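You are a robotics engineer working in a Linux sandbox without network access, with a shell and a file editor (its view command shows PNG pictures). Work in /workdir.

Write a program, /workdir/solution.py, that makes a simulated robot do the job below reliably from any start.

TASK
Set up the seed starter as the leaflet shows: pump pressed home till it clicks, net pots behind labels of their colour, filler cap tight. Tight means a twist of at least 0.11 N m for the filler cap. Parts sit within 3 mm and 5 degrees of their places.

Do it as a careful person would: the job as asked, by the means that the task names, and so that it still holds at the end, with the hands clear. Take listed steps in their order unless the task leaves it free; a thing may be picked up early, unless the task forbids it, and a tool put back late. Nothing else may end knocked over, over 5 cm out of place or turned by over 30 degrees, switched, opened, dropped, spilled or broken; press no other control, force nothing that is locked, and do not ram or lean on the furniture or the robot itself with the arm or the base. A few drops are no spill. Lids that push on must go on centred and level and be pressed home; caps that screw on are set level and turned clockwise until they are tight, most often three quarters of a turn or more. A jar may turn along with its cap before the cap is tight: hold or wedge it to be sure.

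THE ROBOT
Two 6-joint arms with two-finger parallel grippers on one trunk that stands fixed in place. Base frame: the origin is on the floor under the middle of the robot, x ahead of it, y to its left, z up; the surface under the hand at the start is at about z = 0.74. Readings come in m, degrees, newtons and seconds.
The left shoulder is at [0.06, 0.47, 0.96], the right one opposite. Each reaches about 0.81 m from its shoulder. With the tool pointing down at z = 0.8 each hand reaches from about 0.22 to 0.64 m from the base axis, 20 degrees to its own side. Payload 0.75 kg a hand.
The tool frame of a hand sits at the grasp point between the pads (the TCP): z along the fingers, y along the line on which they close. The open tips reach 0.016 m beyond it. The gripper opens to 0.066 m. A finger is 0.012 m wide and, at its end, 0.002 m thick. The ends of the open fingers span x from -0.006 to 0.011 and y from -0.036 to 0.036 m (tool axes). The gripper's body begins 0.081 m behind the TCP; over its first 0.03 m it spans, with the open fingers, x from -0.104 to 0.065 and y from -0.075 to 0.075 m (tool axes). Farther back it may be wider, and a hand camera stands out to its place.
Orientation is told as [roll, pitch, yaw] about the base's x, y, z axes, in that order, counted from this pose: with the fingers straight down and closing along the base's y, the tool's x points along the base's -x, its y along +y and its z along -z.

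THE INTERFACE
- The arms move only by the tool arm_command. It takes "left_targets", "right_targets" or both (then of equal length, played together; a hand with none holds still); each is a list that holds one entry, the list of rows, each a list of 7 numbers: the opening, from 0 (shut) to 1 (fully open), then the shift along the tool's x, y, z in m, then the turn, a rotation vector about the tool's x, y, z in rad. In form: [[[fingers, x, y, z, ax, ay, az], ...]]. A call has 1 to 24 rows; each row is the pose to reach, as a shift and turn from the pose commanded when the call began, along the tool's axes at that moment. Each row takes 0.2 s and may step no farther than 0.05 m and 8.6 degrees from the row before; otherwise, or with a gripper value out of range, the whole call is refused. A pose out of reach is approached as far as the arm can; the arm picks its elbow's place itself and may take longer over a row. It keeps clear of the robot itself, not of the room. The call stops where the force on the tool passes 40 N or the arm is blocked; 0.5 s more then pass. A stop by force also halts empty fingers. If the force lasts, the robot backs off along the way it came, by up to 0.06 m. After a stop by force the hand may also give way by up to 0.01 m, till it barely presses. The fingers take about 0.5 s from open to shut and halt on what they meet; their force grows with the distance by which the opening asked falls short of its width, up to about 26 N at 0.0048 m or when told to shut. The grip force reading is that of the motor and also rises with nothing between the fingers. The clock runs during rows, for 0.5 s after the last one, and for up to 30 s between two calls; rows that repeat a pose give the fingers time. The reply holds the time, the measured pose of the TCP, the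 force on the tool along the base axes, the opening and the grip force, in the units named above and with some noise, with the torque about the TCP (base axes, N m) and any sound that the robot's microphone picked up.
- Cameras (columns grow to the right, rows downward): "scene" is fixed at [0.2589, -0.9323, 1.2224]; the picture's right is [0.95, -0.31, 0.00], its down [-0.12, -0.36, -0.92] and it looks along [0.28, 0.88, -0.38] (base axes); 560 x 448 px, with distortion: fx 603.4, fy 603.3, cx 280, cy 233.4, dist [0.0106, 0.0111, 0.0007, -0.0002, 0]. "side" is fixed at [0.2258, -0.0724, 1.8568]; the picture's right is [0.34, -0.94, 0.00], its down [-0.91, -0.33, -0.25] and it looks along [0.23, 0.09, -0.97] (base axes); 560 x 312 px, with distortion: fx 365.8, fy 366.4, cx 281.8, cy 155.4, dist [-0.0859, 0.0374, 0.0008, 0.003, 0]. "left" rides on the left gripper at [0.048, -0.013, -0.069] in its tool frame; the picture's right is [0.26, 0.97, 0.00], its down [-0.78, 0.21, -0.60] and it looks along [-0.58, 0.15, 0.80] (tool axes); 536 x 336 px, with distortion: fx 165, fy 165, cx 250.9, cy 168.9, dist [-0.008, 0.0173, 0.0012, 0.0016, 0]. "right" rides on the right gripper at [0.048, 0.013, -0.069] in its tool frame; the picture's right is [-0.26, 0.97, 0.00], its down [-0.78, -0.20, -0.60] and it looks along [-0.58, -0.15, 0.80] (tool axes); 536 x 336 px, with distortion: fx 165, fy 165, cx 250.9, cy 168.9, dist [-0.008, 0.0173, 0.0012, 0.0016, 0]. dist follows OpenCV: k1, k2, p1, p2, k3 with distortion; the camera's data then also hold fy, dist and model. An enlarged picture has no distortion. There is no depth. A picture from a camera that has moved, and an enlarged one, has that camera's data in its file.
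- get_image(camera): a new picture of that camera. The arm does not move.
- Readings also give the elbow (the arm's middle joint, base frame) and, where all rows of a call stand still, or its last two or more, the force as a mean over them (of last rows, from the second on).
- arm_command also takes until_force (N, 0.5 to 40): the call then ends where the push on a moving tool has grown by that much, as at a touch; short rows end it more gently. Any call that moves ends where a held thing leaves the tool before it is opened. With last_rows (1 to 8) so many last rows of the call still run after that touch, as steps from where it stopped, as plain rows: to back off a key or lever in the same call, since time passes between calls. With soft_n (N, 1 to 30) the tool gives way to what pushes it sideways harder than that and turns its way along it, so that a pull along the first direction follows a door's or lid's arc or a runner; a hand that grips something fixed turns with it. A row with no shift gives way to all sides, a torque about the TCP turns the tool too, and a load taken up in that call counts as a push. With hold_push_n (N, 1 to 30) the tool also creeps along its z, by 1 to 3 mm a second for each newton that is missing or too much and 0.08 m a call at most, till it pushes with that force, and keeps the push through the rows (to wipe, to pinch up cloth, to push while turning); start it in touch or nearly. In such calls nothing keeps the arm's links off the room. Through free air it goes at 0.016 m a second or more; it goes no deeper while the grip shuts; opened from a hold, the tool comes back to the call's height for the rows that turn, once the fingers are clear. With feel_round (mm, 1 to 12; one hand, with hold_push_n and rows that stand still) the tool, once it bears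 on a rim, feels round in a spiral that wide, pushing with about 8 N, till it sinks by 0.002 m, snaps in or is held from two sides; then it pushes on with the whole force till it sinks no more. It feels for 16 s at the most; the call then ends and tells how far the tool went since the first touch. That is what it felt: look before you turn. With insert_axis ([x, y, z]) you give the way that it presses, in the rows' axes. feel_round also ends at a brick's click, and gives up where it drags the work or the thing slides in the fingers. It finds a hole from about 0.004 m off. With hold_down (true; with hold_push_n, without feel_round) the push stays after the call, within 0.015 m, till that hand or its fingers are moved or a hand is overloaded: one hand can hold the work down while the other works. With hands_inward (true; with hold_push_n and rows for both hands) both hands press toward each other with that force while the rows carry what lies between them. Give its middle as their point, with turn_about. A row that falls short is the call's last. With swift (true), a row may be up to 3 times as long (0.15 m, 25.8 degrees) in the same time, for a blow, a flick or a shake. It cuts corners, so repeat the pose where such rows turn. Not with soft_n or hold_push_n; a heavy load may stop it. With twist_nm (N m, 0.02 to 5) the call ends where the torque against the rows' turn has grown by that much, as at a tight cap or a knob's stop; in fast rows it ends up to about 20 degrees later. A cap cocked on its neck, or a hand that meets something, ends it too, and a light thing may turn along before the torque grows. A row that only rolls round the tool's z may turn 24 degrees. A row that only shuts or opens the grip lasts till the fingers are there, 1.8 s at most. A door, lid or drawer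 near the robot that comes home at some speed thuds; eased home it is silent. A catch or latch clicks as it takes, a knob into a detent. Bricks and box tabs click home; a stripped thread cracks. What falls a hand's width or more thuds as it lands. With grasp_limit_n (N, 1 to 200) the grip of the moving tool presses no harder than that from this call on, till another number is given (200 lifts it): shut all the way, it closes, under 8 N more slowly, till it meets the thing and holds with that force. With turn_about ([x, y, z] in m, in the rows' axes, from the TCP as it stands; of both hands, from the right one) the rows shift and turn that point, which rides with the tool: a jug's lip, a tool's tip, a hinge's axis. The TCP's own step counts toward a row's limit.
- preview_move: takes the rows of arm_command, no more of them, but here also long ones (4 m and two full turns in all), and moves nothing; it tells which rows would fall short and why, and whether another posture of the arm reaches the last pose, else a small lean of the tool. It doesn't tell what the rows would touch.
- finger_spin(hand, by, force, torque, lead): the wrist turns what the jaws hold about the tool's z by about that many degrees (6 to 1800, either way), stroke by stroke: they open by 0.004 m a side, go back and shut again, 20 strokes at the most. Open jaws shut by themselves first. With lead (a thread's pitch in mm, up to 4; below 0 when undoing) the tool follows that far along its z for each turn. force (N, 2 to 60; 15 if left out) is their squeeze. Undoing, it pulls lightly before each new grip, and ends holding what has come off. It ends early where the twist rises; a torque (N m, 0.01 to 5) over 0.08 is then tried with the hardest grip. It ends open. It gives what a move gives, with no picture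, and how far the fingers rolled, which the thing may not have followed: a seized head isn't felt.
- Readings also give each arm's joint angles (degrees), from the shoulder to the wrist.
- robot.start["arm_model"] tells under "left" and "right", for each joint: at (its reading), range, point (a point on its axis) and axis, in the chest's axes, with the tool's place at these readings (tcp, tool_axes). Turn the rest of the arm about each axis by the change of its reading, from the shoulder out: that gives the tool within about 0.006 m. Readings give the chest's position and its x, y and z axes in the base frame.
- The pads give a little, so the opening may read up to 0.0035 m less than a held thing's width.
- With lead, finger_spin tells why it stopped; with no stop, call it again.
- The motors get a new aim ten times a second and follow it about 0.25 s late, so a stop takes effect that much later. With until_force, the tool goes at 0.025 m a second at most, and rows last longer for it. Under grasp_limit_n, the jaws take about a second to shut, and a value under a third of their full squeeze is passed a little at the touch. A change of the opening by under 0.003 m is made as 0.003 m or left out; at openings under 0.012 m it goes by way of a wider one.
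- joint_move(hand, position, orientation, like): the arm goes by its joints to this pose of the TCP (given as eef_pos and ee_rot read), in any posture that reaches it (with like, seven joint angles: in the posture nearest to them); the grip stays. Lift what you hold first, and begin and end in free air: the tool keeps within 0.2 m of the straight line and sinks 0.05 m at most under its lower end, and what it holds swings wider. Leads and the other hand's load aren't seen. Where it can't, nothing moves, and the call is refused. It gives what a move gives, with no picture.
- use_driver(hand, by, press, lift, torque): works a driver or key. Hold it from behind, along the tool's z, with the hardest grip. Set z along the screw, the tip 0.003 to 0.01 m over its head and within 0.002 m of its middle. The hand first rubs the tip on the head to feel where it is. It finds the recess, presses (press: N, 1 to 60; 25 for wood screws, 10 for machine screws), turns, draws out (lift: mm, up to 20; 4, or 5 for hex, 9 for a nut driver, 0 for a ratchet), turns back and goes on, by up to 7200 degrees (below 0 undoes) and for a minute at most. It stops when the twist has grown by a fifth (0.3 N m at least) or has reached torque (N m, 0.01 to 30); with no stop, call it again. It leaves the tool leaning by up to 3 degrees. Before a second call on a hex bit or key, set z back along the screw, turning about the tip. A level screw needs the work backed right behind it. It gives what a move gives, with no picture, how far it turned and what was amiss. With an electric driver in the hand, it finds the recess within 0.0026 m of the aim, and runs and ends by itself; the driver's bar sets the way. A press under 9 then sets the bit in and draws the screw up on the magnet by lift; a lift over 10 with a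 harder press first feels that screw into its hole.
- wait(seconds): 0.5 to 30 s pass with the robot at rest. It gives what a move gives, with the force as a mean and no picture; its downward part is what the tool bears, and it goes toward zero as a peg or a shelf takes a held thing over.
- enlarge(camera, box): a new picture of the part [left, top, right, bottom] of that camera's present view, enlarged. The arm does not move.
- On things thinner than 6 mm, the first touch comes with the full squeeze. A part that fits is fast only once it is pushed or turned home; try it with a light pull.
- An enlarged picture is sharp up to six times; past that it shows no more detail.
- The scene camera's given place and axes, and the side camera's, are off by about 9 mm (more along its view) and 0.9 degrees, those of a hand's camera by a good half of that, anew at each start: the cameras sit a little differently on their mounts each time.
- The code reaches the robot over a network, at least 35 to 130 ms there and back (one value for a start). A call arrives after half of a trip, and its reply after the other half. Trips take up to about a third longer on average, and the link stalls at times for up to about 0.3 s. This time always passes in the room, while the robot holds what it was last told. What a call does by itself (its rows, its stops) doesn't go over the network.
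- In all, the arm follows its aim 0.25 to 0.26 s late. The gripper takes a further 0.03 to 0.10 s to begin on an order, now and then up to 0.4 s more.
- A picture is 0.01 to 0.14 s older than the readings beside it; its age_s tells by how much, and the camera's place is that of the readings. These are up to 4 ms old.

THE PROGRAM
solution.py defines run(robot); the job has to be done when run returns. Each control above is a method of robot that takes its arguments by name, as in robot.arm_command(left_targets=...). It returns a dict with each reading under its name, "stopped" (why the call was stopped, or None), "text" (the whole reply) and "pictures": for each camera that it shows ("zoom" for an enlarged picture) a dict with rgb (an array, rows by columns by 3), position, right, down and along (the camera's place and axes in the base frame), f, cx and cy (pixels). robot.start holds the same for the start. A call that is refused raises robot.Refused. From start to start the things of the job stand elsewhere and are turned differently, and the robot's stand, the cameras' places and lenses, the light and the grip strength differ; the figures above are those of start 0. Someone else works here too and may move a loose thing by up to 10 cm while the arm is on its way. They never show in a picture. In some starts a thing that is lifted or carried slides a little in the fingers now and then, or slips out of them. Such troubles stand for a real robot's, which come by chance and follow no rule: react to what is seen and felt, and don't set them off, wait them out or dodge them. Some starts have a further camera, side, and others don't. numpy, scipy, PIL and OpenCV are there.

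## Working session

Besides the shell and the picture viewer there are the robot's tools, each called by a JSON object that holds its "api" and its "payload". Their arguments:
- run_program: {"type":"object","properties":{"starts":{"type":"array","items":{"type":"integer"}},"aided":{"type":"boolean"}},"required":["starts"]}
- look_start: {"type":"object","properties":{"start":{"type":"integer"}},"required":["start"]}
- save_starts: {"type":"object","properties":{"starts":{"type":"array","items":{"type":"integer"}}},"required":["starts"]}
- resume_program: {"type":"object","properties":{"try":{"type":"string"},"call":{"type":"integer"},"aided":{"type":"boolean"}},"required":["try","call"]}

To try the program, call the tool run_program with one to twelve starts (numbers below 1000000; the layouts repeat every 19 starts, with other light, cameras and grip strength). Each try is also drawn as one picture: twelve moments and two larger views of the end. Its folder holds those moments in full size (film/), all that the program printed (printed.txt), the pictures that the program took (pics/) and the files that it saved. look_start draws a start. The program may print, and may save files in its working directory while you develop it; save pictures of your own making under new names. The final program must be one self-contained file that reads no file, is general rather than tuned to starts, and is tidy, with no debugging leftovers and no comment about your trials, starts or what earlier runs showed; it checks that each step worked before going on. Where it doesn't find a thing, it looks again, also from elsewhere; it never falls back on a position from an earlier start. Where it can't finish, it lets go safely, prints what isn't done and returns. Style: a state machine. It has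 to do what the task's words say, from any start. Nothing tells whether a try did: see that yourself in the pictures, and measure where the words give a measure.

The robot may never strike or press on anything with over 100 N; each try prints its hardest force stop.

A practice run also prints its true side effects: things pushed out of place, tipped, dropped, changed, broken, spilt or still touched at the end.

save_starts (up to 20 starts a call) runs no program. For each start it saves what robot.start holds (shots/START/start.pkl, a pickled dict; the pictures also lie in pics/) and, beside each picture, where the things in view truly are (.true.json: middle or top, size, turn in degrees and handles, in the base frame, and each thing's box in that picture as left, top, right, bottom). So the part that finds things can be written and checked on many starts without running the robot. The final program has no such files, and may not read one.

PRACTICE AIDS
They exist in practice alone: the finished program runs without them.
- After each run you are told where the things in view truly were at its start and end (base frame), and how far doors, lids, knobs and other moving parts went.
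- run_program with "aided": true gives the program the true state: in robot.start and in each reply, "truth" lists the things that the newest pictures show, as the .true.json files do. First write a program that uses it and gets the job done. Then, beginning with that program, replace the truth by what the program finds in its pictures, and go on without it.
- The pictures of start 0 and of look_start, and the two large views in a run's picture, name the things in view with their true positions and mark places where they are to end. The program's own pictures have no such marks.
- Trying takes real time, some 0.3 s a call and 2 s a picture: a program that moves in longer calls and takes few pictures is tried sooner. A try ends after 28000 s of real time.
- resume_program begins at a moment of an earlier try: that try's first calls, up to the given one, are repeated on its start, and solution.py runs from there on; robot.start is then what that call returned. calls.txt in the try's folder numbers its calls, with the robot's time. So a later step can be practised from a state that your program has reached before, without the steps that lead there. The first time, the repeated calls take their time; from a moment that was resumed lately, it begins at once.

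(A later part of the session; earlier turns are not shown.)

```bash
cd /workdir/src && cat mc_job.py
```

```text
# --------------------------------------------------------------------- the state machine

TRIES_PER_PART, TRIES_IN_ALL, STEPS_IN_ALL = 10, 40, 900


class Job:
    """The state machine. Each state is a method that does one step and returns the next state."""

    def __init__(self, robot):
        self.arms = [Arm(robot, side) for side in ("left", "right")]
        self.world, self.calibration = World(self.arms), Calibration(self.arms)
        self.views, self.slots, self.labels = [], [], None
        self.tank = self.tank_way = None
        self.tank_just_seen, self.pulls, self.tank_searches = False, 0, 0
        self.part = self.slot = self.move = None
        self.troubles, self.steps = [], 0
        self.state = "wake"

    @property
    def failures(self):
        """How often the work on the current place has gone wrong."""
        return self.troubles.count(self.slot)

    def step(self):
        self.steps += 1
        if self.steps == STEPS_IN_ALL:
            self.state = "finish"
        try:
            self.state = getattr(self, self.state)()
        except Exception as trouble:
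            print(f"{self.state}: {trouble}")
            self.state = self.state_after(trouble)

    def state_after(self, trouble):
        self.troubles.append(self.slot)
        if self.state in ("pick", "pull_tank") and self.move:
            self.move.grip.cost += 2.0
        if self.state in ("finish", "clear_hands"):
            return "clear_hands" if self.failures < 3 else "done"
        if self.failures >= TRIES_PER_PART or len(self.troubles) >= TRIES_IN_ALL:
            return "finish"
        return "retry" if isinstance(trouble, Misfit) and self.failures % 3 else "recover"

    # Getting to know the table.

    def wake(self):
        """Each hand camera finds its own fingers, and so its place on the hand."""
        for arm in self.arms:
            for turn in (0, 35, -35):
                self.world.travel(arm, REST_POSTURE + np.eye(6)[5] * turn * DEG)
                sighting = sight_fingers(snap(arm, apply(arm.hand(), -12 * MM * UP), 0.08))
                if sighting.match > 0.65:
                    self.calibration.add(sighting, of_tank=False)
                    break
        return "survey_table"

    def survey_table(self):
        self.views = survey(self.world, unit(UP - [0.15 * (len(self.troubles) % 3), 0, 0]))
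        for arm in self.arms:
            arm.colour_cast = colour_cast([view for view in self.views if view.arm is arm])
        if self.world.mat:
            find_fixtures(self.world, self.views)
        return "find_tank"

    def find_tank(self):
        """Tries the places where the tank was or seems to be, and calibrates the arms on it."""
        self.tank_searches += 1
        chart = Chart(self.world, self.views, but=self.world.things)
        guesses = [poses[len(poses) // 4] for poses in chart.guesses(TANK, 4)]
        for guess in ([self.tank.pose] if self.tank else []) + guesses:
            point = apply(guess, TANK.mesh.centre)
            view = look_at(self.world, nearest_arm(self.world, point), point, [0.24, 0.3], 0.25)
            sightings = [self.sight_tank(view, guess @ turn, [], False) for turn in about(Z, [0, np.pi]) if view]
            if any(sightings):
                best = max(filter(None, sightings), key=lambda sighting: sighting.merit)
                if self.tank is None:
                    self.tank = Thing(TANK, best.pose)
                    self.world.things.append(self.tank)
                self.tank_came_to(best.pose, self.first(view.arm))
                self.tank_searches = 0
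                return "find_parts"
        raise Trouble("the tank was not found")

    def sight_tank(self, view, pose, occluders, sure):
        """Fits the tank, of which a part that has slipped from the hand may hide some: the deck its whole opening."""
        tank = self.tank
        if self.part and self.part.kind is DECK:
            tank = Thing(TANK, tank.pose, [*tank.riders, Thing(DECK, tank.pose @ shift(np.array(DECK_SEAT) * MM))])
        return sight_tank(view, tank, pose, occluders, sure, np.interp(self.tank_searches, [1, 4], [0.8, 0.6]))

    def tank_came_to(self, pose, arms):
        """Takes note that the tank stands about there now, and measures it with these arms."""
        self.tank.move_to(self.world.settled(TANK, planar(*pose[:3, 3], yaw_of(pose))))
        level = self.world.mat is None or self.world.rests_level(TANK, self.tank.pose, 8 * MM)
        self.calibration.new_station(self.tank.pose, *(() if level else (4 * DEG, 4 * MM)))
        count = 3 if self.world.mat else 5
        for arm in arms:
            if not arm.held and self.view_tank(arm, count) < count - 1:
                raise Trouble("the tank was not seen well enough")
        self.tank_just_seen = True

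    def first(self, arm):
        return sorted(self.arms, key=lambda other: other is not arm)

    def view_tank(self, arm, count):
        """Looks at the tank from several sides, which calibrates the arm; tells how many looks showed it."""
        views, shown = [], 0
        while shown < count and len(views) < count + 3:
            view = look_at(self.world, arm, self.tank.centre, [0.24, 0.3], 0.23, views)
            if view is None:
                break
            views.append(view)
            sighting = self.sight_tank(view, self.tank.pose, self.world.others(self.tank), shown > 1)
            if sighting:
                self.calibration.add(sighting)
                self.tank.move_to(self.calibration.tank)
                shown += 1
        return shown

    def find_parts(self):
        """Finds all loose parts afresh; where they were last seen serves only as a hint."""
        world = self.world
        find_fixtures(world, self.views)
        known = [self.tank, *self.tank.riders] + [arm.held for arm in self.arms if arm.held]
        if self.slot and self.part and self.part not in known and self.found_at_seat():
            known.append(self.part)
        former, world.things = [thing for thing in world.things if thing not in known], known
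        world.fixtures.append(UNSURVEYED)
        for effort in range(4):
            if self.missing() and effort == 2:
                self.views += survey(world, unit(UP - [0.5, 0, 0]))
            for doubt in world.doubts[:5] if effort % 2 else []:
                self.views += look_around(world, doubt.centre, 2, 0.12 + doubt.kind.mesh.radius, 0.1)
            self.find_missing(former + world.doubts * bool(effort), 0.03 if effort % 2 else 0.18)
        world.fixtures.remove(UNSURVEYED)
        posts = [thing.pose for thing in world.things if thing.kind is POST and thing not in known]
        world.holders = [Obstacle(POST_HOLDER, pose) for pose in posts if lean_of(pose) < 10 * DEG] or world.holders
        self.views = []
        return "read_labels"

    def missing(self):
        kinds = list(KIT)
        for thing in self.world.others(self.tank):
            kinds.remove(thing.kind)
        return kinds

    def find_missing(self, hints, margin):
        chart, missing = Chart(self.world, self.views), self.missing()
        for kind in dict.fromkeys(missing):
            count, hinted = missing.count(kind), [[thing.pose] for thing in hints if thing.kind is kind]
            found = chart.find(kind, count, margin, chain(hinted, chart.guesses(kind, 3 * count + 11)))
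            self.world.things += found
            chart.explain(found)
        self.world.doubts = chart.doubts

    def found_at_seat(self):
        """Tells whether the current part is seen in, on or just beside its seat, and takes note of its pose."""
        part, seat = self.part, self.seat()
        if length((part.centre - apply(seat, part.kind.mesh.centre))[:2]) > 0.12:
            return False
        views = look_around(self.world, apply(seat, part.kind.mesh.centre), 3, 0.1 + part.kind.mesh.radius)
        for start in seat, raised(seat, self.slot.mouth / 2), raised(seat, self.slot.mouth):
            loose = spread(start, apply(start, part.kind.mesh.centre), 7 * MM, 7 * MM, 10 * DEG, 10 * DEG)
            pose = sight_in_all(self.world, views, part, start, loose, 12 * MM, 0.1)
            if pose is not None and not self.world.phantom(part.kind, pose):
                part.pose = pose
                return True
        return False

    def read_labels(self):
        """Reads the colours of the labels, if the tank's front can be seen where it stands."""
        views, votes = [], 0
        toward = unit(UP - self.tank.pose[:3, Y])
        while self.labels is None and len(views) < 3 and (self.tank_placed() or toward[X] < 0.3):
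            point = apply(self.tank.pose, np.array([0, -64, 31]) * MM)
            views.append(look_at(self.world, self.arms[len(views) % 2], point, [0.2, 0.26], 0.18, (), toward, 8))
            if views[-1]:
                votes += label_votes(views[-1], self.tank, self.world.others(self.tank))
                order = votes.argmax(1)
                if len(set(order)) == 3 and (votes.max(1) > 0.1 + 0.7 * votes.sum(1)).all():
                    self.labels = [POT_COLOURS[index] for index in order]
        if not self.tank_placed():
            return "clear_way"
        if self.labels is None:
            raise Trouble("the labels could not be read")
        self.slots = self.slots or leaflet_slots(self.labels)
        return "next_part"

    # Bringing the tank within reach.

    def tank_placed(self):
        """Whether the tank stands well; one that cannot be brought there may stay farther off."""
        off = motion_of(inverse(tank_goal(self.world, self.tank)) @ self.tank.pose)
        worst = max(length(off[:2]) / (28 * MM), abs(off[5]) / (12 * DEG), lean_of(self.tank.pose) / (1.2 * DEG))
        return worst < (1 if self.pulls < 5 else 4)

    def clear_way(self):
        self.part = self.slot = self.move = None
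        plan = plan_tank_way(self.world, self.tank)
        if plan is None:
            self.pulls += 2
            raise Trouble("the tank has no way to the front")
        self.tank_way, blockers = plan
        self.part = next(iter([arm.held for arm in self.arms if arm.held] + blockers), None)
        return "plan" if self.part else "pull_tank"

    def pull_tank(self):
        self.pulls += 1
        plan = plan_pull(self.world, self.tank, self.tank_way)
        if plan is None:
            raise Trouble("no hand can take hold of the tank")
        self.move, count = plan
        arm, grip = self.move.arm, self.move.grip
        hover(self.world, arm, self.tank.pose @ grip.pose, self.move.berth.opening(grip))
        self.watch_tank(arm)
        close_on(arm, self.tank.pose @ grip.pose, grip, TANK.squeeze)
        try:
            slide(arm, self.tank_way[:count] @ grip.pose)
        finally:
            self.tank.move_to(arm.hand() @ inverse(grip.pose))
        arm.relax()
        let_go(arm, self.move.berth.opening(grip))
        self.tank_came_to(self.tank.pose, self.first(arm))
        return "read_labels"

    def watch_tank(self, arm):
        """Checks the tank's pose in a picture from where the hand is, and sharpens it for work nearby."""
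        view, expected = snap(arm, self.tank.centre, 0.2), self.calibration.tank
        near = spread(expected, arm.hand()[:3, 3], 2 * MM, 2 * MM, 0.5 * DEG, 0.5 * DEG)
        sighting = sight(self.world, view, self.tank, near, 4 * MM, expected)
        moved = length(apply(sighting.pose, TANK.points) - apply(expected, TANK.points)).max()
        if sighting.match > 0.62 and moved < 3 * MM:
            self.calibration.add(sighting)
            self.tank.move_to(sight(self.world, view, self.tank, near / 9, pose=self.calibration.tank).pose)
        elif not (self.tank_just_seen and sighting.match > 0.4):
            raise Trouble("the tank is not where it was")
        self.tank_just_seen = False

    # Moving one part.

    def next_part(self):
        """Takes up the leaflet's next step, with the part that is in hand or nearest to its seat."""
        self.slot = next((slot for slot in self.slots if slot.thing is None), None)
        if self.slot is None:
            return "inspect"
        kind, goal = self.slot.kind, apply(self.seat(), self.slot.kind.mesh.centre)
        loose = [thing for thing in self.world.things if thing.kind is kind and thing not in self.tank.riders]
        self.part = min(loose, key=lambda thing: length(thing.centre - goal) * (not self.world.holder(thing)), default=None)
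        if self.part is None:
            return "search"
        seated = length(self.part.centre - goal) < 7 * MM and not self.world.holder(self.part)
        return "check" if seated and (self.slot.secured or kind not in (PUMP, CAP)) else "plan"

    def seat(self):
        return self.tank.pose @ self.slot.pose

    def plan(self):
        """Chooses the next pick or put: straight to the goal if that is good, else by way of the table."""
        world, part = self.world, self.part
        on_tank = self.slot and self.tank.distance(part.points).min() < 15 * MM
        berths = [Berth(part.pose, self.slot.rise, 4 * MM) if on_tank else Berth(part.pose)]
        if self.slot:
            berths += [Berth(raised(self.seat(), gap), self.slot.rise - gap, 3 * MM, 400 * gap, gap)
                       for gap in np.arange(0, self.slot.drop + MM, 2 * MM)]
            self.move = plan_move(world, part, berths)
            if self.move is None or self.move.cost > REGRASP_COST + 4:
                self.move = plan_move(world, part, berths + free_berths(world, part))
        else:
            lane = [Obstacle([block(135, 74, 10, 0, 62)], pose) for pose in self.tank_way[::2]]
            self.move = plan_move(world, part, berths + free_berths(world, part, lane, 0.0))
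        if self.move is None:
            raise Trouble(f"no way to move the {part.kind.name}")
        return "carry" if self.move.arm.held else "pick"

    def pick(self):
        world, part, move, arm = self.world, self.part, self.move, self.move.arm
        grip = replace(move.grip, pose=inverse(part.pose) @ move.pose @ move.grip.pose)
        hover(world, arm, part.pose @ grip.pose, move.berth.opening(grip))
        sighting = sight_resting(world, close_up(arm, part), part)
        if not credible(sighting, part.kind):
            raise Trouble(f"the {part.kind.name} is not where it was")
        former, part.pose = Thing(part.kind, part.pose), sighting.pose
        if length(part.pose[:3, Z] - former.pose[:3, Z]) > 0.2 or length(part.centre - former.centre) > 25 * MM:
            return "plan"
        world.misses.append(Thing(part.kind, part.pose))
        close_on(arm, part.pose @ grip.pose, grip, part.kind.squeeze)
        arm.held, arm.grasp = part, replace(move.grip)
        if not measure_grasp(world, arm):
            arm.held = None
            raise Trouble(f"the {part.kind.name} is not seen in the fingers")
        world.misses.clear()
        if self.slot and part.kind in (PUMP, CAP) and move.grip.fits:
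            place = inverse(self.seat()) @ part.pose
            if length(place[:2, 3]) < 5 * MM and place[Z, 3] < 7.5 * MM and lean_of(place) < 10 * DEG:
                self.move = Move(arm, arm.grasp, Berth(self.seat(), play=3 * MM), part.pose, 0.0)
                return "secure"
        move_freely(arm, raised(arm.hand(), move.berth.rise), 2 * CREEP)
        return "plan"

    def carry(self):
        """Brings the part over the place where it goes, and looks at how it sits in the fingers there."""
        move, arm = self.move, self.move.arm
        give_way(self.world, arm)
        self.world.travel(arm, arm.solve(raised(move.pose, move.berth.rise) @ arm.grasp.pose))
        if not measure_grasp(self.world, arm, move.berth.snug):
            raise Trouble(f"the {self.part.kind.name} is not seen in the fingers")
        if not np.isfinite(access_cost(self.world, arm, self.part, move.berth, arm.grasp, move.pose[None] @ arm.grasp.pose)):
            return "plan"
        return "fit" if move.berth.snug else "put_down"

    def put_down(self):
        move, arm = self.move, self.move.arm
        set_down(Fitter(self.world, arm, move.pose))
        let_go(arm, move.berth.opening(arm.grasp))
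        self.part.pose = self.world.settled(self.part.kind, move.pose)
        return "plan" if self.slot or not np.isfinite(move.berth.toll) else "clear_way"

    def fitter(self):
        """Moves the held part about its seat, turned as the plan has it."""
        twin = about(Z, yaw_of(inverse(self.move.berth.pose) @ self.move.pose))
        return Fitter(self.world, self.move.arm, self.seat() @ twin)

    def fit(self):
        move, arm, slot = self.move, self.move.arm, self.slot
        self.watch_tank(arm)
        fitter, arm.sounds = self.fitter(), ""
        if slot.kind is HOOD:
            self.aim_at_tenon(fitter)
        insert(fitter, slot, move.berth.gap)
        return "secure"

    def secure(self):
        """Presses the pump home or screws the cap tight, and lets go of whichever part it is."""
        arm, slot = self.move.arm, self.slot
        try:
            if slot.kind is PUMP:
                press_home(self.fitter())
            if slot.kind is CAP:
                screw_on(self.fitter())
            slot.secured = True
        finally:
            if slot.kind not in ROOMY:
                arm.relax()
            let_go(arm, self.move.berth.opening(arm.grasp))
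        if slot.kind is CAP:
            self.tank_came_to(self.tank.pose, [arm])
        return "check"

    def aim_at_tenon(self, fitter):
        """The post has play in its socket: holds the hood aside, so that the camera sees where its top is."""
        post, arm = next(thing for thing in self.tank.riders if thing.kind is POST), fitter.arm
        aside = -22 * MM * unit(apply(inverse(fitter.seat), arm.camera()[:3, 3])[:2])
        move_freely(arm, fitter.hand(self.slot.rise, aside))
        near = spread(post.pose, post.pose[:3, 3], 0.5 * MM, 0.5 * MM, DEG, 1.5 * DEG)
        sighting = sight(self.world, snap(arm, apply(post.pose, 0.12 * UP), 0.08), post, near, 3 * MM)
        if credible(sighting, POST):
            post.pose = sighting.pose
        twist = (yaw_of(inverse(fitter.seat) @ post.pose) + np.pi / 2) % np.pi - np.pi / 2
        tenon = apply(inverse(fitter.seat) @ post.pose, 0.142 * UP)
        fitter.seat = fitter.seat @ planar(tenon[X], tenon[Y], 0.0, twist)

    def check(self):
        """Accepts the part if it is seen in its place, from where a hand is or else from several sides."""
        part, slot = self.part, self.slot
        views = [close_up(arm, part) for arm in self.arms if length(arm.hand()[:3, 3] - part.centre) < 0.15]
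        for more in (0, 3):
            views += look_around(self.world, apply(self.seat(), part.kind.mesh.centre), more, 0.1 + part.kind.mesh.radius)
            poses = self.seen_in_place(slot, part, views)
            if poses:
                part.pose = poses[(len(poses) - 1) // 2]
                if self.misplacement(slot, part.pose) < (0.75 if slot.kind in ROOMY else 0.9) + 0.1 * self.failures:
                    slot.thing = part
                    self.tank.riders.append(part)
                    return "next_part"
        if not poses:
            raise Trouble(f"the {part.kind.name} is not seen in its place")
        raise Misfit(f"the {part.kind.name} does not sit well")

    def home(self, slot):
        return self.tank.pose @ slot.pose @ (HOOD_DROOP if slot.kind is HOOD else np.eye(4))

    def misplacement(self, slot, pose):
        """How far a pose is off, as a share of the 3 mm and 5 degrees that the task allows."""
        home, centre = self.home(slot), slot.kind.mesh.centre
        turn = motion_of(inverse(home) @ pose)[3:] * [1, 1, bool(slot.kind.symmetry)]
        return max(length(apply(pose, centre) - apply(home, centre)) / (3 * MM), length(turn) / (5 * DEG))

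    def seen_in_place(self, slot, part, views):
        """The part's pose in each view that shows it about in its place, the least misplaced first.

        Depth is poorly seen, so a part that seems neither raised nor cocked is taken to rest on its seat.
        """
        home, poses = self.home(slot), []
        centre = apply(home, slot.kind.mesh.centre)
        for view in views:
            sighting = sight(self.world, view, part, spread(home, centre, 2.5 * MM, 3 * MM, 3 * DEG, 3 * DEG), 5 * MM, home)
            rise = apply(sighting.pose, slot.kind.mesh.centre)[Z] - centre[Z]
            if rise < 2 * MM and lean_of(inverse(home) @ sighting.pose) < 4 * DEG:
                seated = spread(home, centre, 2.5 * MM, 0.1 * MM, 0.3 * DEG, 3 * DEG)
                sighting = sight(self.world, view, part, seated, 4 * MM, home)
            if slot.kind is DECK:
                sighting = best_of_lookalikes(self.world, view, part, sighting)
            poses += [sighting.pose] if credible(sighting, slot.kind) else []
        return sorted(poses, key=lambda pose: self.misplacement(slot, pose))

    # When something has gone wrong, and at the end.

    def retry(self):
        for arm in self.arms:
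            withdraw(self.world, arm)
        return "plan"

    def recover(self):
        """Gets the hands clear and looks at everything anew, as any loose thing may have been moved."""
        for arm in self.arms:
            withdraw(self.world, arm)
        return "survey_table"

    def search(self):
        self.part = hunt(self.world, self.slot.kind, self.tank)
        if self.part is None:
            self.troubles += [self.slot] * 2
            self.world.misses.clear()
            raise Trouble(f"the {self.slot.kind.name} was not found")
        self.world.things.append(self.part)
        return "next_part"

    def inspect(self):
        """A last look at what can still be seen, in case a later step has upset it."""
        views = look_around(self.world, self.tank.centre + 50 * MM * UP, 4, 0.22)
        for slot in self.slots:
            part, exact = slot.thing, spread(slot.thing.pose, slot.thing.centre, MM, MM, DEG, DEG)
            clear = [view for view in views if sight(self.world, view, part, exact).share > 0.55]
            if slot.kind in (DECK, DOME, CAP, HOOD) and len(clear) > 1:
                if not any(self.misplacement(slot, pose) < 1.5 for pose in self.seen_in_place(slot, part, clear)):
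                    self.tank.riders.remove(part)
                    self.slot, self.part, slot.thing = slot, part, None
                    raise Trouble(f"the {part.kind.name} is no longer in its place")
        return "finish"

    def finish(self):
        undone = [slot.kind.name for slot in self.slots if slot.thing is None] if self.slots else ["any part"]
        print("Not fitted: " + ", ".join(undone) if undone else "The seed starter is set up.")
        self.slot, self.troubles = None, []
        return "clear_hands"

    def clear_hands(self):
        """Puts down what is still held and takes both hands clear."""
        for arm in self.arms:
            withdraw(self.world, arm)
            if arm.held:
                self.part = arm.held
                self.move = plan_move(self.world, arm.held, [Berth(arm.held.pose)] + free_berths(self.world, arm.held, toll=0.0))
                self.world.travel(arm, arm.solve(raised(self.move.pose, self.move.berth.rise) @ arm.grasp.pose))
                self.put_down()
            self.world.travel(arm, REST_POSTURE)
        return "done"


def run(robot):
    job = Job(robot)
    while job.state != "done":
        job.step()
```

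```bash
cd /workdir/src && cat m9_planning.py ma_looking.py
```

```text
# ------------------------------------------------------------------------------ planning

STANDOFF = 55 * MM
LEAST_ROOM = 1.5 * MM
REGRASP_COST = 9.0
WORK_SPOTS = [(0.38, 0.27), (0.38, -0.27), (0.42, 0.0)]


@dataclass(eq=False)
class Berth:
    """A pose in which a part is picked up or put down.

    The part is free once it has risen by `rise`; the fingers open by `play` on each side.
    `toll` is the cost of leaving the part here for good. Only a berth on the tank has a `gap`,
    which is how far it lies above the part's seat.
    """
    pose: np.ndarray
    rise: float = 25 * MM
    play: float = 8 * MM
    toll: float = np.inf
    gap: float = None
    cost: float = 0.0

    @property
    def snug(self):
        return self.gap is not None

    def opening(self, grip):
        return min(grip.width + 2 * self.play, WIDE_OPEN)


@dataclass(eq=False)
class Move:
    """The next thing to do with a part: an arm picks it up, or puts it down, with the part in this pose."""
    arm: Arm
    grip: Grip
    berth: Berth
    pose: np.ndarray
    cost: float


def reach_cost(arm, hands):
    """What it costs to hold the hand in each pose, leaving aside what is in its way."""
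    return strain(arm.solve(hands)) + 1.2 * (np.pi - lean_of(hands)) ** 2


def access_cost(world, arm, thing, berth, grip, hands):
    """What it costs to reach each pose of the hand, with the ways to it and away from it."""
    ways = [hands @ shift(-UP * STANDOFF * part) for part in (0, 0.3, 0.6, 1)]
    joints = arm.solve(np.array(ways + [shift(UP * berth.rise * part) @ hands for part in (0.5, 1)]))
    cost = reach_cost(arm, hands) - strain(joints[0]).clip(0, 99) + strain(joints).max(0)
    cost[np.ptp(joints, axis=0).max(-1) > 40 * DEG] = np.inf
    usable = np.isfinite(cost)
    if usable.any():
        rooms = world.rooms(arm, joints[:, usable], berth.opening(grip), (thing, *world.arms)).min(1)
        cost[usable] += np.where(rooms > LEAST_ROOM, 5 * np.exp(-rooms / (4 * MM)), np.inf).sum(0)
    return cost


def plan_move(world, thing, berths):
    """The first move of the cheapest way to take a part from the first berth to one where it may stay.

    The way may lead over other berths, to change the grip or the hand. Costs are first reckoned
    without obstacles, and made exact wherever the cheapest way passes. None if there is no way.
    """
    kind, holder = thing.kind, world.holder(thing)
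    grips = kind.grips + ([holder.grasp] if holder else [])
    poses = np.array([berth.pose for berth in berths])[:, None] @ kind.twins
    hands = poses[:, None] @ np.array([grip.pose for grip in grips])[:, None]
    lowest = (hands[..., Z, :3] @ HAND_CORNERS.T).min(-1) + hands[..., Z, 3]
    extra = np.array([[berth.cost + (grip.cost if grip.fits or not berth.snug else np.inf) for grip in grips]
                      for berth in berths])[..., None]
    costs = np.stack([np.where(lowest > TABLE_TOP, reach_cost(arm, hands) + extra, np.inf) for arm in world.arms], 1)
    exact = np.zeros(costs.shape[:3], bool)
    if holder:
        costs[0], exact[0] = np.inf, True
        costs[0, world.arms.index(holder), -1] = 0
    while True:
        total, way = cheapest_way(costs.min(-1), np.array([berth.toll for berth in berths]), bool(holder))
        if not np.isfinite(total):
            return None
        unchecked = [step for step in way if not exact[step]]
        if not unchecked:
            berth, arm, grip = step = way[1 if holder else 0]
            return Move(world.arms[arm], grips[grip], berths[berth], poses[berth, costs[step].argmin()], total)
        for berth, arm, grip in unchecked:
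            exact[berth, arm, grip] = True
            costs[berth, arm, grip] = extra[berth, grip] + access_cost(
                world, world.arms[arm], thing, berths[berth], grips[grip], hands[berth, grip])


def cheapest_way(costs, tolls, held):
    """The least total cost over up to four carries, and the (berth, arm, grip) of each pick and put."""
    puts = costs.reshape(len(costs), -1).copy()
    picks = costs.copy()
    picks[1:, :, -1] += np.inf if held else 0
    picks, puts[0] = picks.reshape(puts.shape), np.inf
    reached, ways = np.r_[0, np.full(len(costs) - 1, np.inf)], [[]] * len(costs)
    best = np.inf, []
    for _ in range(4):
        lifted = reached[:, None] + picks
        source, carried = lifted.argmin(0), lifted.min(0) + puts
        ways = [ways[source[hold]] + [(source[hold], hold), (berth, hold)] for berth, hold in enumerate(carried.argmin(1))]
        reached = carried.min(1)
        if (reached + tolls).min() < best[0]:
            best = (reached + tolls).min(), ways[(reached + tolls).argmin()]
        reached = reached + REGRASP_COST
    return best[0], [(berth, *divmod(hold, costs.shape[2])) for berth, hold in best[1]]


def free_berths(world, thing, keep_clear=(), toll=np.inf):
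    """Level places with room around them where a part can be put down, for each way in which it can rest."""
    kind, floor = thing.kind, CELLS[::2, ::2] + (MAT_TOP + 6 * MM) * UP
    obstacles = world.obstacles((thing, TABLE, world.mat, *world.arms)) + world.doubts + list(keep_clear)
    room = np.min([obstacle.distance(floor) for obstacle in obstacles], 0) * world.table[::2, ::2]
    spots = floor[6:-20:4, 40:-40:4].reshape(-1, 3)
    spots[:, Z] = world.ground(spots)
    berths = []
    for rest in kind.rests:
        turns = full_turn(12) if abs(rest[Z, Z]) < 0.9 else full_turn(12)[:12 // kind.symmetry if kind.symmetry else 1]
        for pose in about(Z, turns) @ rest:
            poses = shift(spots) @ pose
            clear = cell_values(room, apply(poses, kind.points)).min(1)
            costs = np.where((clear > 10 * MM) & world.rests_level(kind, poses, 6 * MM), 5 * np.exp(-clear / 0.015), np.inf)
            for home in WORK_SPOTS:
                ranks = costs + 10 * length(spots[:, :2] - home)
                for _ in range(1 if len(turns) > 6 else 3):
                    best = ranks.argmin()
                    if np.isfinite(ranks[best]):
                        berths.append(Berth(poses[best], toll=toll + 4 * (rest[Z, Z] < 0.9), cost=costs[best]))
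                    ranks[length(spots - spots[best]) < 50 * MM] = np.inf
    return berths


def tank_goal(world, tank):
    """Where both hands reach the tank from above: level, in the middle and square to the robot."""
    across = np.c_[CELLS[:, 0, X], np.zeros((len(CELLS), 2))]
    edge = across[np.argmax(world.over_mat(across) > 0), X]
    x = min(0.31, edge - 82 * MM) if edge > 0.365 else max(0.31, edge + 72 * MM)
    return planar(x, 0, world.ground(np.array([x, 0, 0])), np.copysign(np.pi / 2, yaw_of(tank.pose)))


def plan_tank_way(world, tank):
    """Poses along which the tank can slide to its goal, and the parts that stand in the way; or None."""
    goal = tank_goal(world, tank)
    outline = np.vstack([section(125, 64, 10, 10), block_points([block(120, 60, 0, 10, 10)], 15 * MM)])
    obstacles = world.obstacles((tank, *tank.riders, TABLE, world.mat, *world.arms))
    loose = np.array([obstacle in world.things and obstacle.kind is not POST for obstacle in obstacles])
    progress = np.linspace(0, 1, 41)
    best, least = None, np.inf
    for bend, aside, begin, span in grid([0, -0.03, 0.03, -0.06, 0.06], [0, -0.015, 0.015], [0.1, 0.25, 0.45], [0.3, 0.5]):
        places = tank.pose[:3, 3] + np.outer(progress, goal[:3, 3] + [0, aside, 0] - tank.pose[:3, 3])
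        places[:, Y] += bend * np.sin(np.pi * progress)
        yaws = yaw_of(tank.pose) + wrap(yaw_of(goal) - yaw_of(tank.pose)) * np.clip((progress - begin) / span, 0, 1)
        way = planar(places[:, X], places[:, Y], world.ground(places), yaws)
        rooms = np.array([obstacle.distance(apply(way, outline)).min(1) for obstacle in obstacles])
        grazed = rooms.min(1) < np.minimum(18 * MM, rooms[:, 0] - 3 * MM)
        cost = (np.where(grazed, np.where(loose, 1, np.inf), 0.3 * np.exp(-rooms.min(1) / 0.02)).sum()
                + 10 * abs(bend) + 25 * abs(aside) + 0.3 * begin - 0.2 * span)
        if cost < least:
            best, least = (way, [obstacle for obstacle, hit in zip(obstacles, grazed) if hit]), cost
    return best


def plan_pull(world, tank, way):
    """The arm and grip that take the tank farthest along its way, and the number of poses that they reach."""
    options, berth = [], Berth(tank.pose, rise=0.0)
    for arm in world.arms:
        for grip in TANK.grips:
            hands = way @ grip.pose
            first = access_cost(world, arm, tank, berth, grip, hands[:1])[0]
            if np.isfinite(first):
                joints = arm.solve(hands)
                costs = np.maximum(reach_cost(arm, hands), strain(arm.solve(hands @ shift(-UP * STANDOFF))))
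                fine = (costs < 6) & (world.room(arm, joints, grip.width, (tank, *tank.riders, *world.arms)) > 8 * MM)
                fine[1:] &= np.abs(np.diff(joints, axis=0)).max(1) < 15 * DEG
                count = np.append(fine, False).argmin()
                if count > 4:
                    cost = first + costs[:count].mean() + grip.cost + 15 * (1 - count / len(way)) + 4 * (count < len(way))
                    options.append((Move(arm, grip, berth, tank.pose, cost), count))
    return min(options, key=lambda option: option[0].cost, default=None)
# ------------------------------------------------------------------------------- looking

REST_POSTURE = np.array([0, -25, 105, 0, 85, 0]) * DEG
CORNERS = np.array([(1, 1), (-1, -1), (1, -1), (-1, 1)])
SURVEY_POINTS = [(0.28, 0.36), (0.41, 0.36), (0.54, 0.36), (0.67, 0.36), (0.67, 0.1), (0.54, 0.1), (0.41, 0.1), (0.28, 0.1)]


def give_way(world, arm):
    """Takes the other arm to its rest, so that this one has the table to itself."""
    for other in world.arms:
        if other is not arm and np.abs(other.joints - REST_POSTURE).max() > 10 * DEG:
            world.travel(other, REST_POSTURE)


def nearest_arm(world, point):
    return min(world.arms, key=lambda arm: length(arm.shoulder[:3, 3] - point) + bool(arm.held))


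def look_at(world, arm, point, distances, field, earlier=(), toward=UP, weight=1.0):
    """A picture of a point, from about a given direction and unlike earlier ones; None if there is no way."""
    give_way(world, arm)
    joints, ways = viewpoints(arm, point, distances)
    cost = strain(joints) + weight * np.arccos(np.clip(ways @ toward, -1, 1))
    unlike = [length(joints - view.joints) for view in earlier if view.arm is arm]
    cost += -2 * np.minimum(np.min(unlike, 0), 1.5) if unlike else 0.3 * journey(arm, joints)
    return snap(arm, point, field) if visit(world, arm, joints, cost) else None


def survey(world, toward=UP):
    """Overlapping pictures of the whole table."""
    views = []
    for arm in world.arms:
        give_way(world, arm)
        for x, y in SURVEY_POINTS:
            point = np.array([x, np.copysign(y, arm.shoulder[Y, 3]), TABLE_TOP])
            joints, ways = viewpoints(arm, point, [0.33, 0.38])
            cost = (strain(joints) + 4 * np.arccos(np.clip(ways @ toward, -1, 1)) + 0.5 * journey(arm, joints)
                    + 4 * arm.camera(joints)[:, X, X] ** 2)
            if visit(world, arm, joints, cost):
                views.append(snap(arm, point, 0.3))
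    return views


def sight(world, view, thing, covariance, radius=0.0, pose=None):
    """The best fit of a part within a radius of where it is expected."""
    tracer = Tracer(view, thing.kind.mesh, world.others(thing))
    expected = inverse(view.pose) @ (thing.pose if pose is None else pose)
    starts = [expected] + [tracer.search(expected, radius * part) for part in (0.4, 1.0) if radius]
    return max((tracer.fit(start, expected, covariance) for start in starts), key=lambda sighting: sighting.merit)


def best_of_lookalikes(world, view, thing, sighting):
    """A sighting, or that of a pose which looks much the same if it fits clearly better."""
    poses = [sighting.pose @ change for change in thing.kind.lookalikes]
    rivals = [sight(world, view, thing, spread(pose, apply(pose, thing.kind.mesh.centre), 4 * MM, 2 * MM, 3 * DEG, 3 * DEG),
                    5 * MM, pose) for pose in poses if not world.phantom(thing.kind, pose)]
    return max([sighting, *rivals], key=lambda each: each.merit + 11 * (each is sighting))


def sight_resting(world, view, thing):
    """The best fit of a loose part near where it is believed to be; one that lies may have tipped to another rest."""
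    kind, heading = thing.kind, np.arctan2(thing.pose[Y, Z], thing.pose[X, Z])
    tipped = [world.settled(kind, planar(*thing.centre[:2], MAT_TOP, heading) @ rest) for rest in kind.rests
              if 6 * DEG < abs(lean_of(rest) - lean_of(thing.pose)) < 25 * DEG and 0 < lean_of(rest) < np.pi]
    sightings = [sight(world, view, thing, resting_spread(world, kind, pose), 10 * MM, pose)
                 for pose in [thing.pose, *tipped * (thing.points[:, Z].min() < MAT_TOP + 4 * MM)]]
    return best_of_lookalikes(world, view, thing, max(sightings, key=lambda sighting: sighting.merit))


def sight_in_all(world, views, thing, pose, covariance, radius, margin=0.0):
    """A part's pose from several pictures in turn; None unless most of them show it."""
    shown = 0
    for view in views:
        drift = spread(pose, apply(pose, thing.kind.mesh.centre), 0.5 * MM, 0.5 * MM, 0.2 * DEG, 0.2 * DEG)
        sighting = sight(world, view, thing, covariance + drift, 2 * MM if shown else radius, pose)
        if credible(sighting, thing.kind) and sighting.match > thing.kind.least_match + margin:
            pose, shown = sighting.pose, shown + 1
            covariance = np.linalg.inv(np.linalg.inv(covariance + drift) + 0.5 * sighting.information)
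    return pose if shown > len(views) / 2 else None


def close_up(arm, thing):
    return snap(arm, thing.centre, 2 * thing.kind.mesh.radius + 30 * MM)


def measure_grasp(world, arm, closely=False):
    """Finds in pictures how the part sits in the fingers; tells whether it was seen there.

    Against a background of its own colour, a faint outline where the part is expected has to do.
    """
    thing, faint = arm.held, None
    views = [close_up(arm, thing)]
    if closely and thing.kind.mesh.radius > 50 * MM:
        views.append(snap(arm, thing.pose[:3, 3] + 10 * MM * UP, 70 * MM))
    for looseness, swings in ((1.0, [0]), (3.0, [0, 15, -15, 30, -30, 50, -50, 70, -70, 90, -90])):
        play = np.array([2 * MM * looseness, 0.6 * MM, 2 * MM * looseness, 1.2 * DEG, 3 * DEG * looseness, 1.2 * DEG])
        holds = about(Y, np.array(swings) * DEG) @ arm.hold
        spreads = [transport(hold) @ np.diag(play ** 2) @ transport(hold).T for hold in holds]
        sightings = [sight(world, views[0], thing, covariance, 5 * MM * looseness, arm.hand() @ hold)
                     for hold, covariance in zip(holds, spreads)]
        best = int(np.argmax([sighting.merit for sighting in sightings]))
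        if credible(sightings[best], thing.kind):
            pose = sight_in_all(world, views, thing, sightings[best].pose, spreads[best], 0) if views[1:] else None
            thing.pose = sightings[best].pose if pose is None else pose
            arm.grasp = replace(arm.grasp, pose=inverse(thing.pose) @ arm.hand())
            return True
        faint = faint or sightings[0]
    moved = length(apply(faint.pose, thing.kind.mesh.centre) - thing.centre)
    return faint.match > 0.6 * thing.kind.least_match and moved < 3 * MM and tint(faint, thing.kind) > LEAST_TINT


def look_around(world, point, count, field, farther=0.0):
    """Pictures of a point from several sides."""
    views, distances = [], np.array([0.9 * field + 0.06, 1.1 * field + 0.08]) + farther
    for _ in range(count):
        view = look_at(world, nearest_arm(world, point), point, distances, field, views, weight=3.0)
        views += [view] if view else []
    return views


def hunt(world, kind, tank):
    """Looks closely on and around the tank for a part that the surveys have not shown."""
    bearers = [tank, *tank.riders]
    views = look_around(world, tank.centre, 4, 0.22)
    chart = Chart(world, views, bearers)
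    found = chart.find(kind, 1, 0.12, chart.guesses_on(kind, bearers), 13 * MM)
    for aside in CORNERS * [0.12, 0.08]:
        if not found:
            views += look_around(world, apply(tank.pose, np.r_[aside, 0]), 2, 0.26)
            chart = Chart(world, views)
            found = chart.find(kind, 1, 0.08, chart.guesses(kind, 14, kind.rests + kind.props))
    return found[0] if found else None


def label_votes(view, tank, occluders):
    """For each label along the tank's x axis, the share of its area that shows each pot colour."""
    votes = []
    for place in (-1, 0, 1):
        points = apply(tank.pose, grid(place * HOLE_PITCH + np.arange(-18, 19, 3), [-64.5], np.arange(20, 43, 2)) * MM)
        hidden = [thing.kind.mesh.hides(apply(inverse(thing.pose), view.pose[:3, 3]), apply(inverse(thing.pose), points))
                  for thing in occluders]
        pixels = view.pixels(apply(inverse(view.pose), points))[None]
        votes.append([(sample(view.shows([colour]) * view.clear, pixels)[0] * ~np.any(hidden, 0)).mean()
                      for colour in POT_COLOURS])
    return np.array(votes)
```

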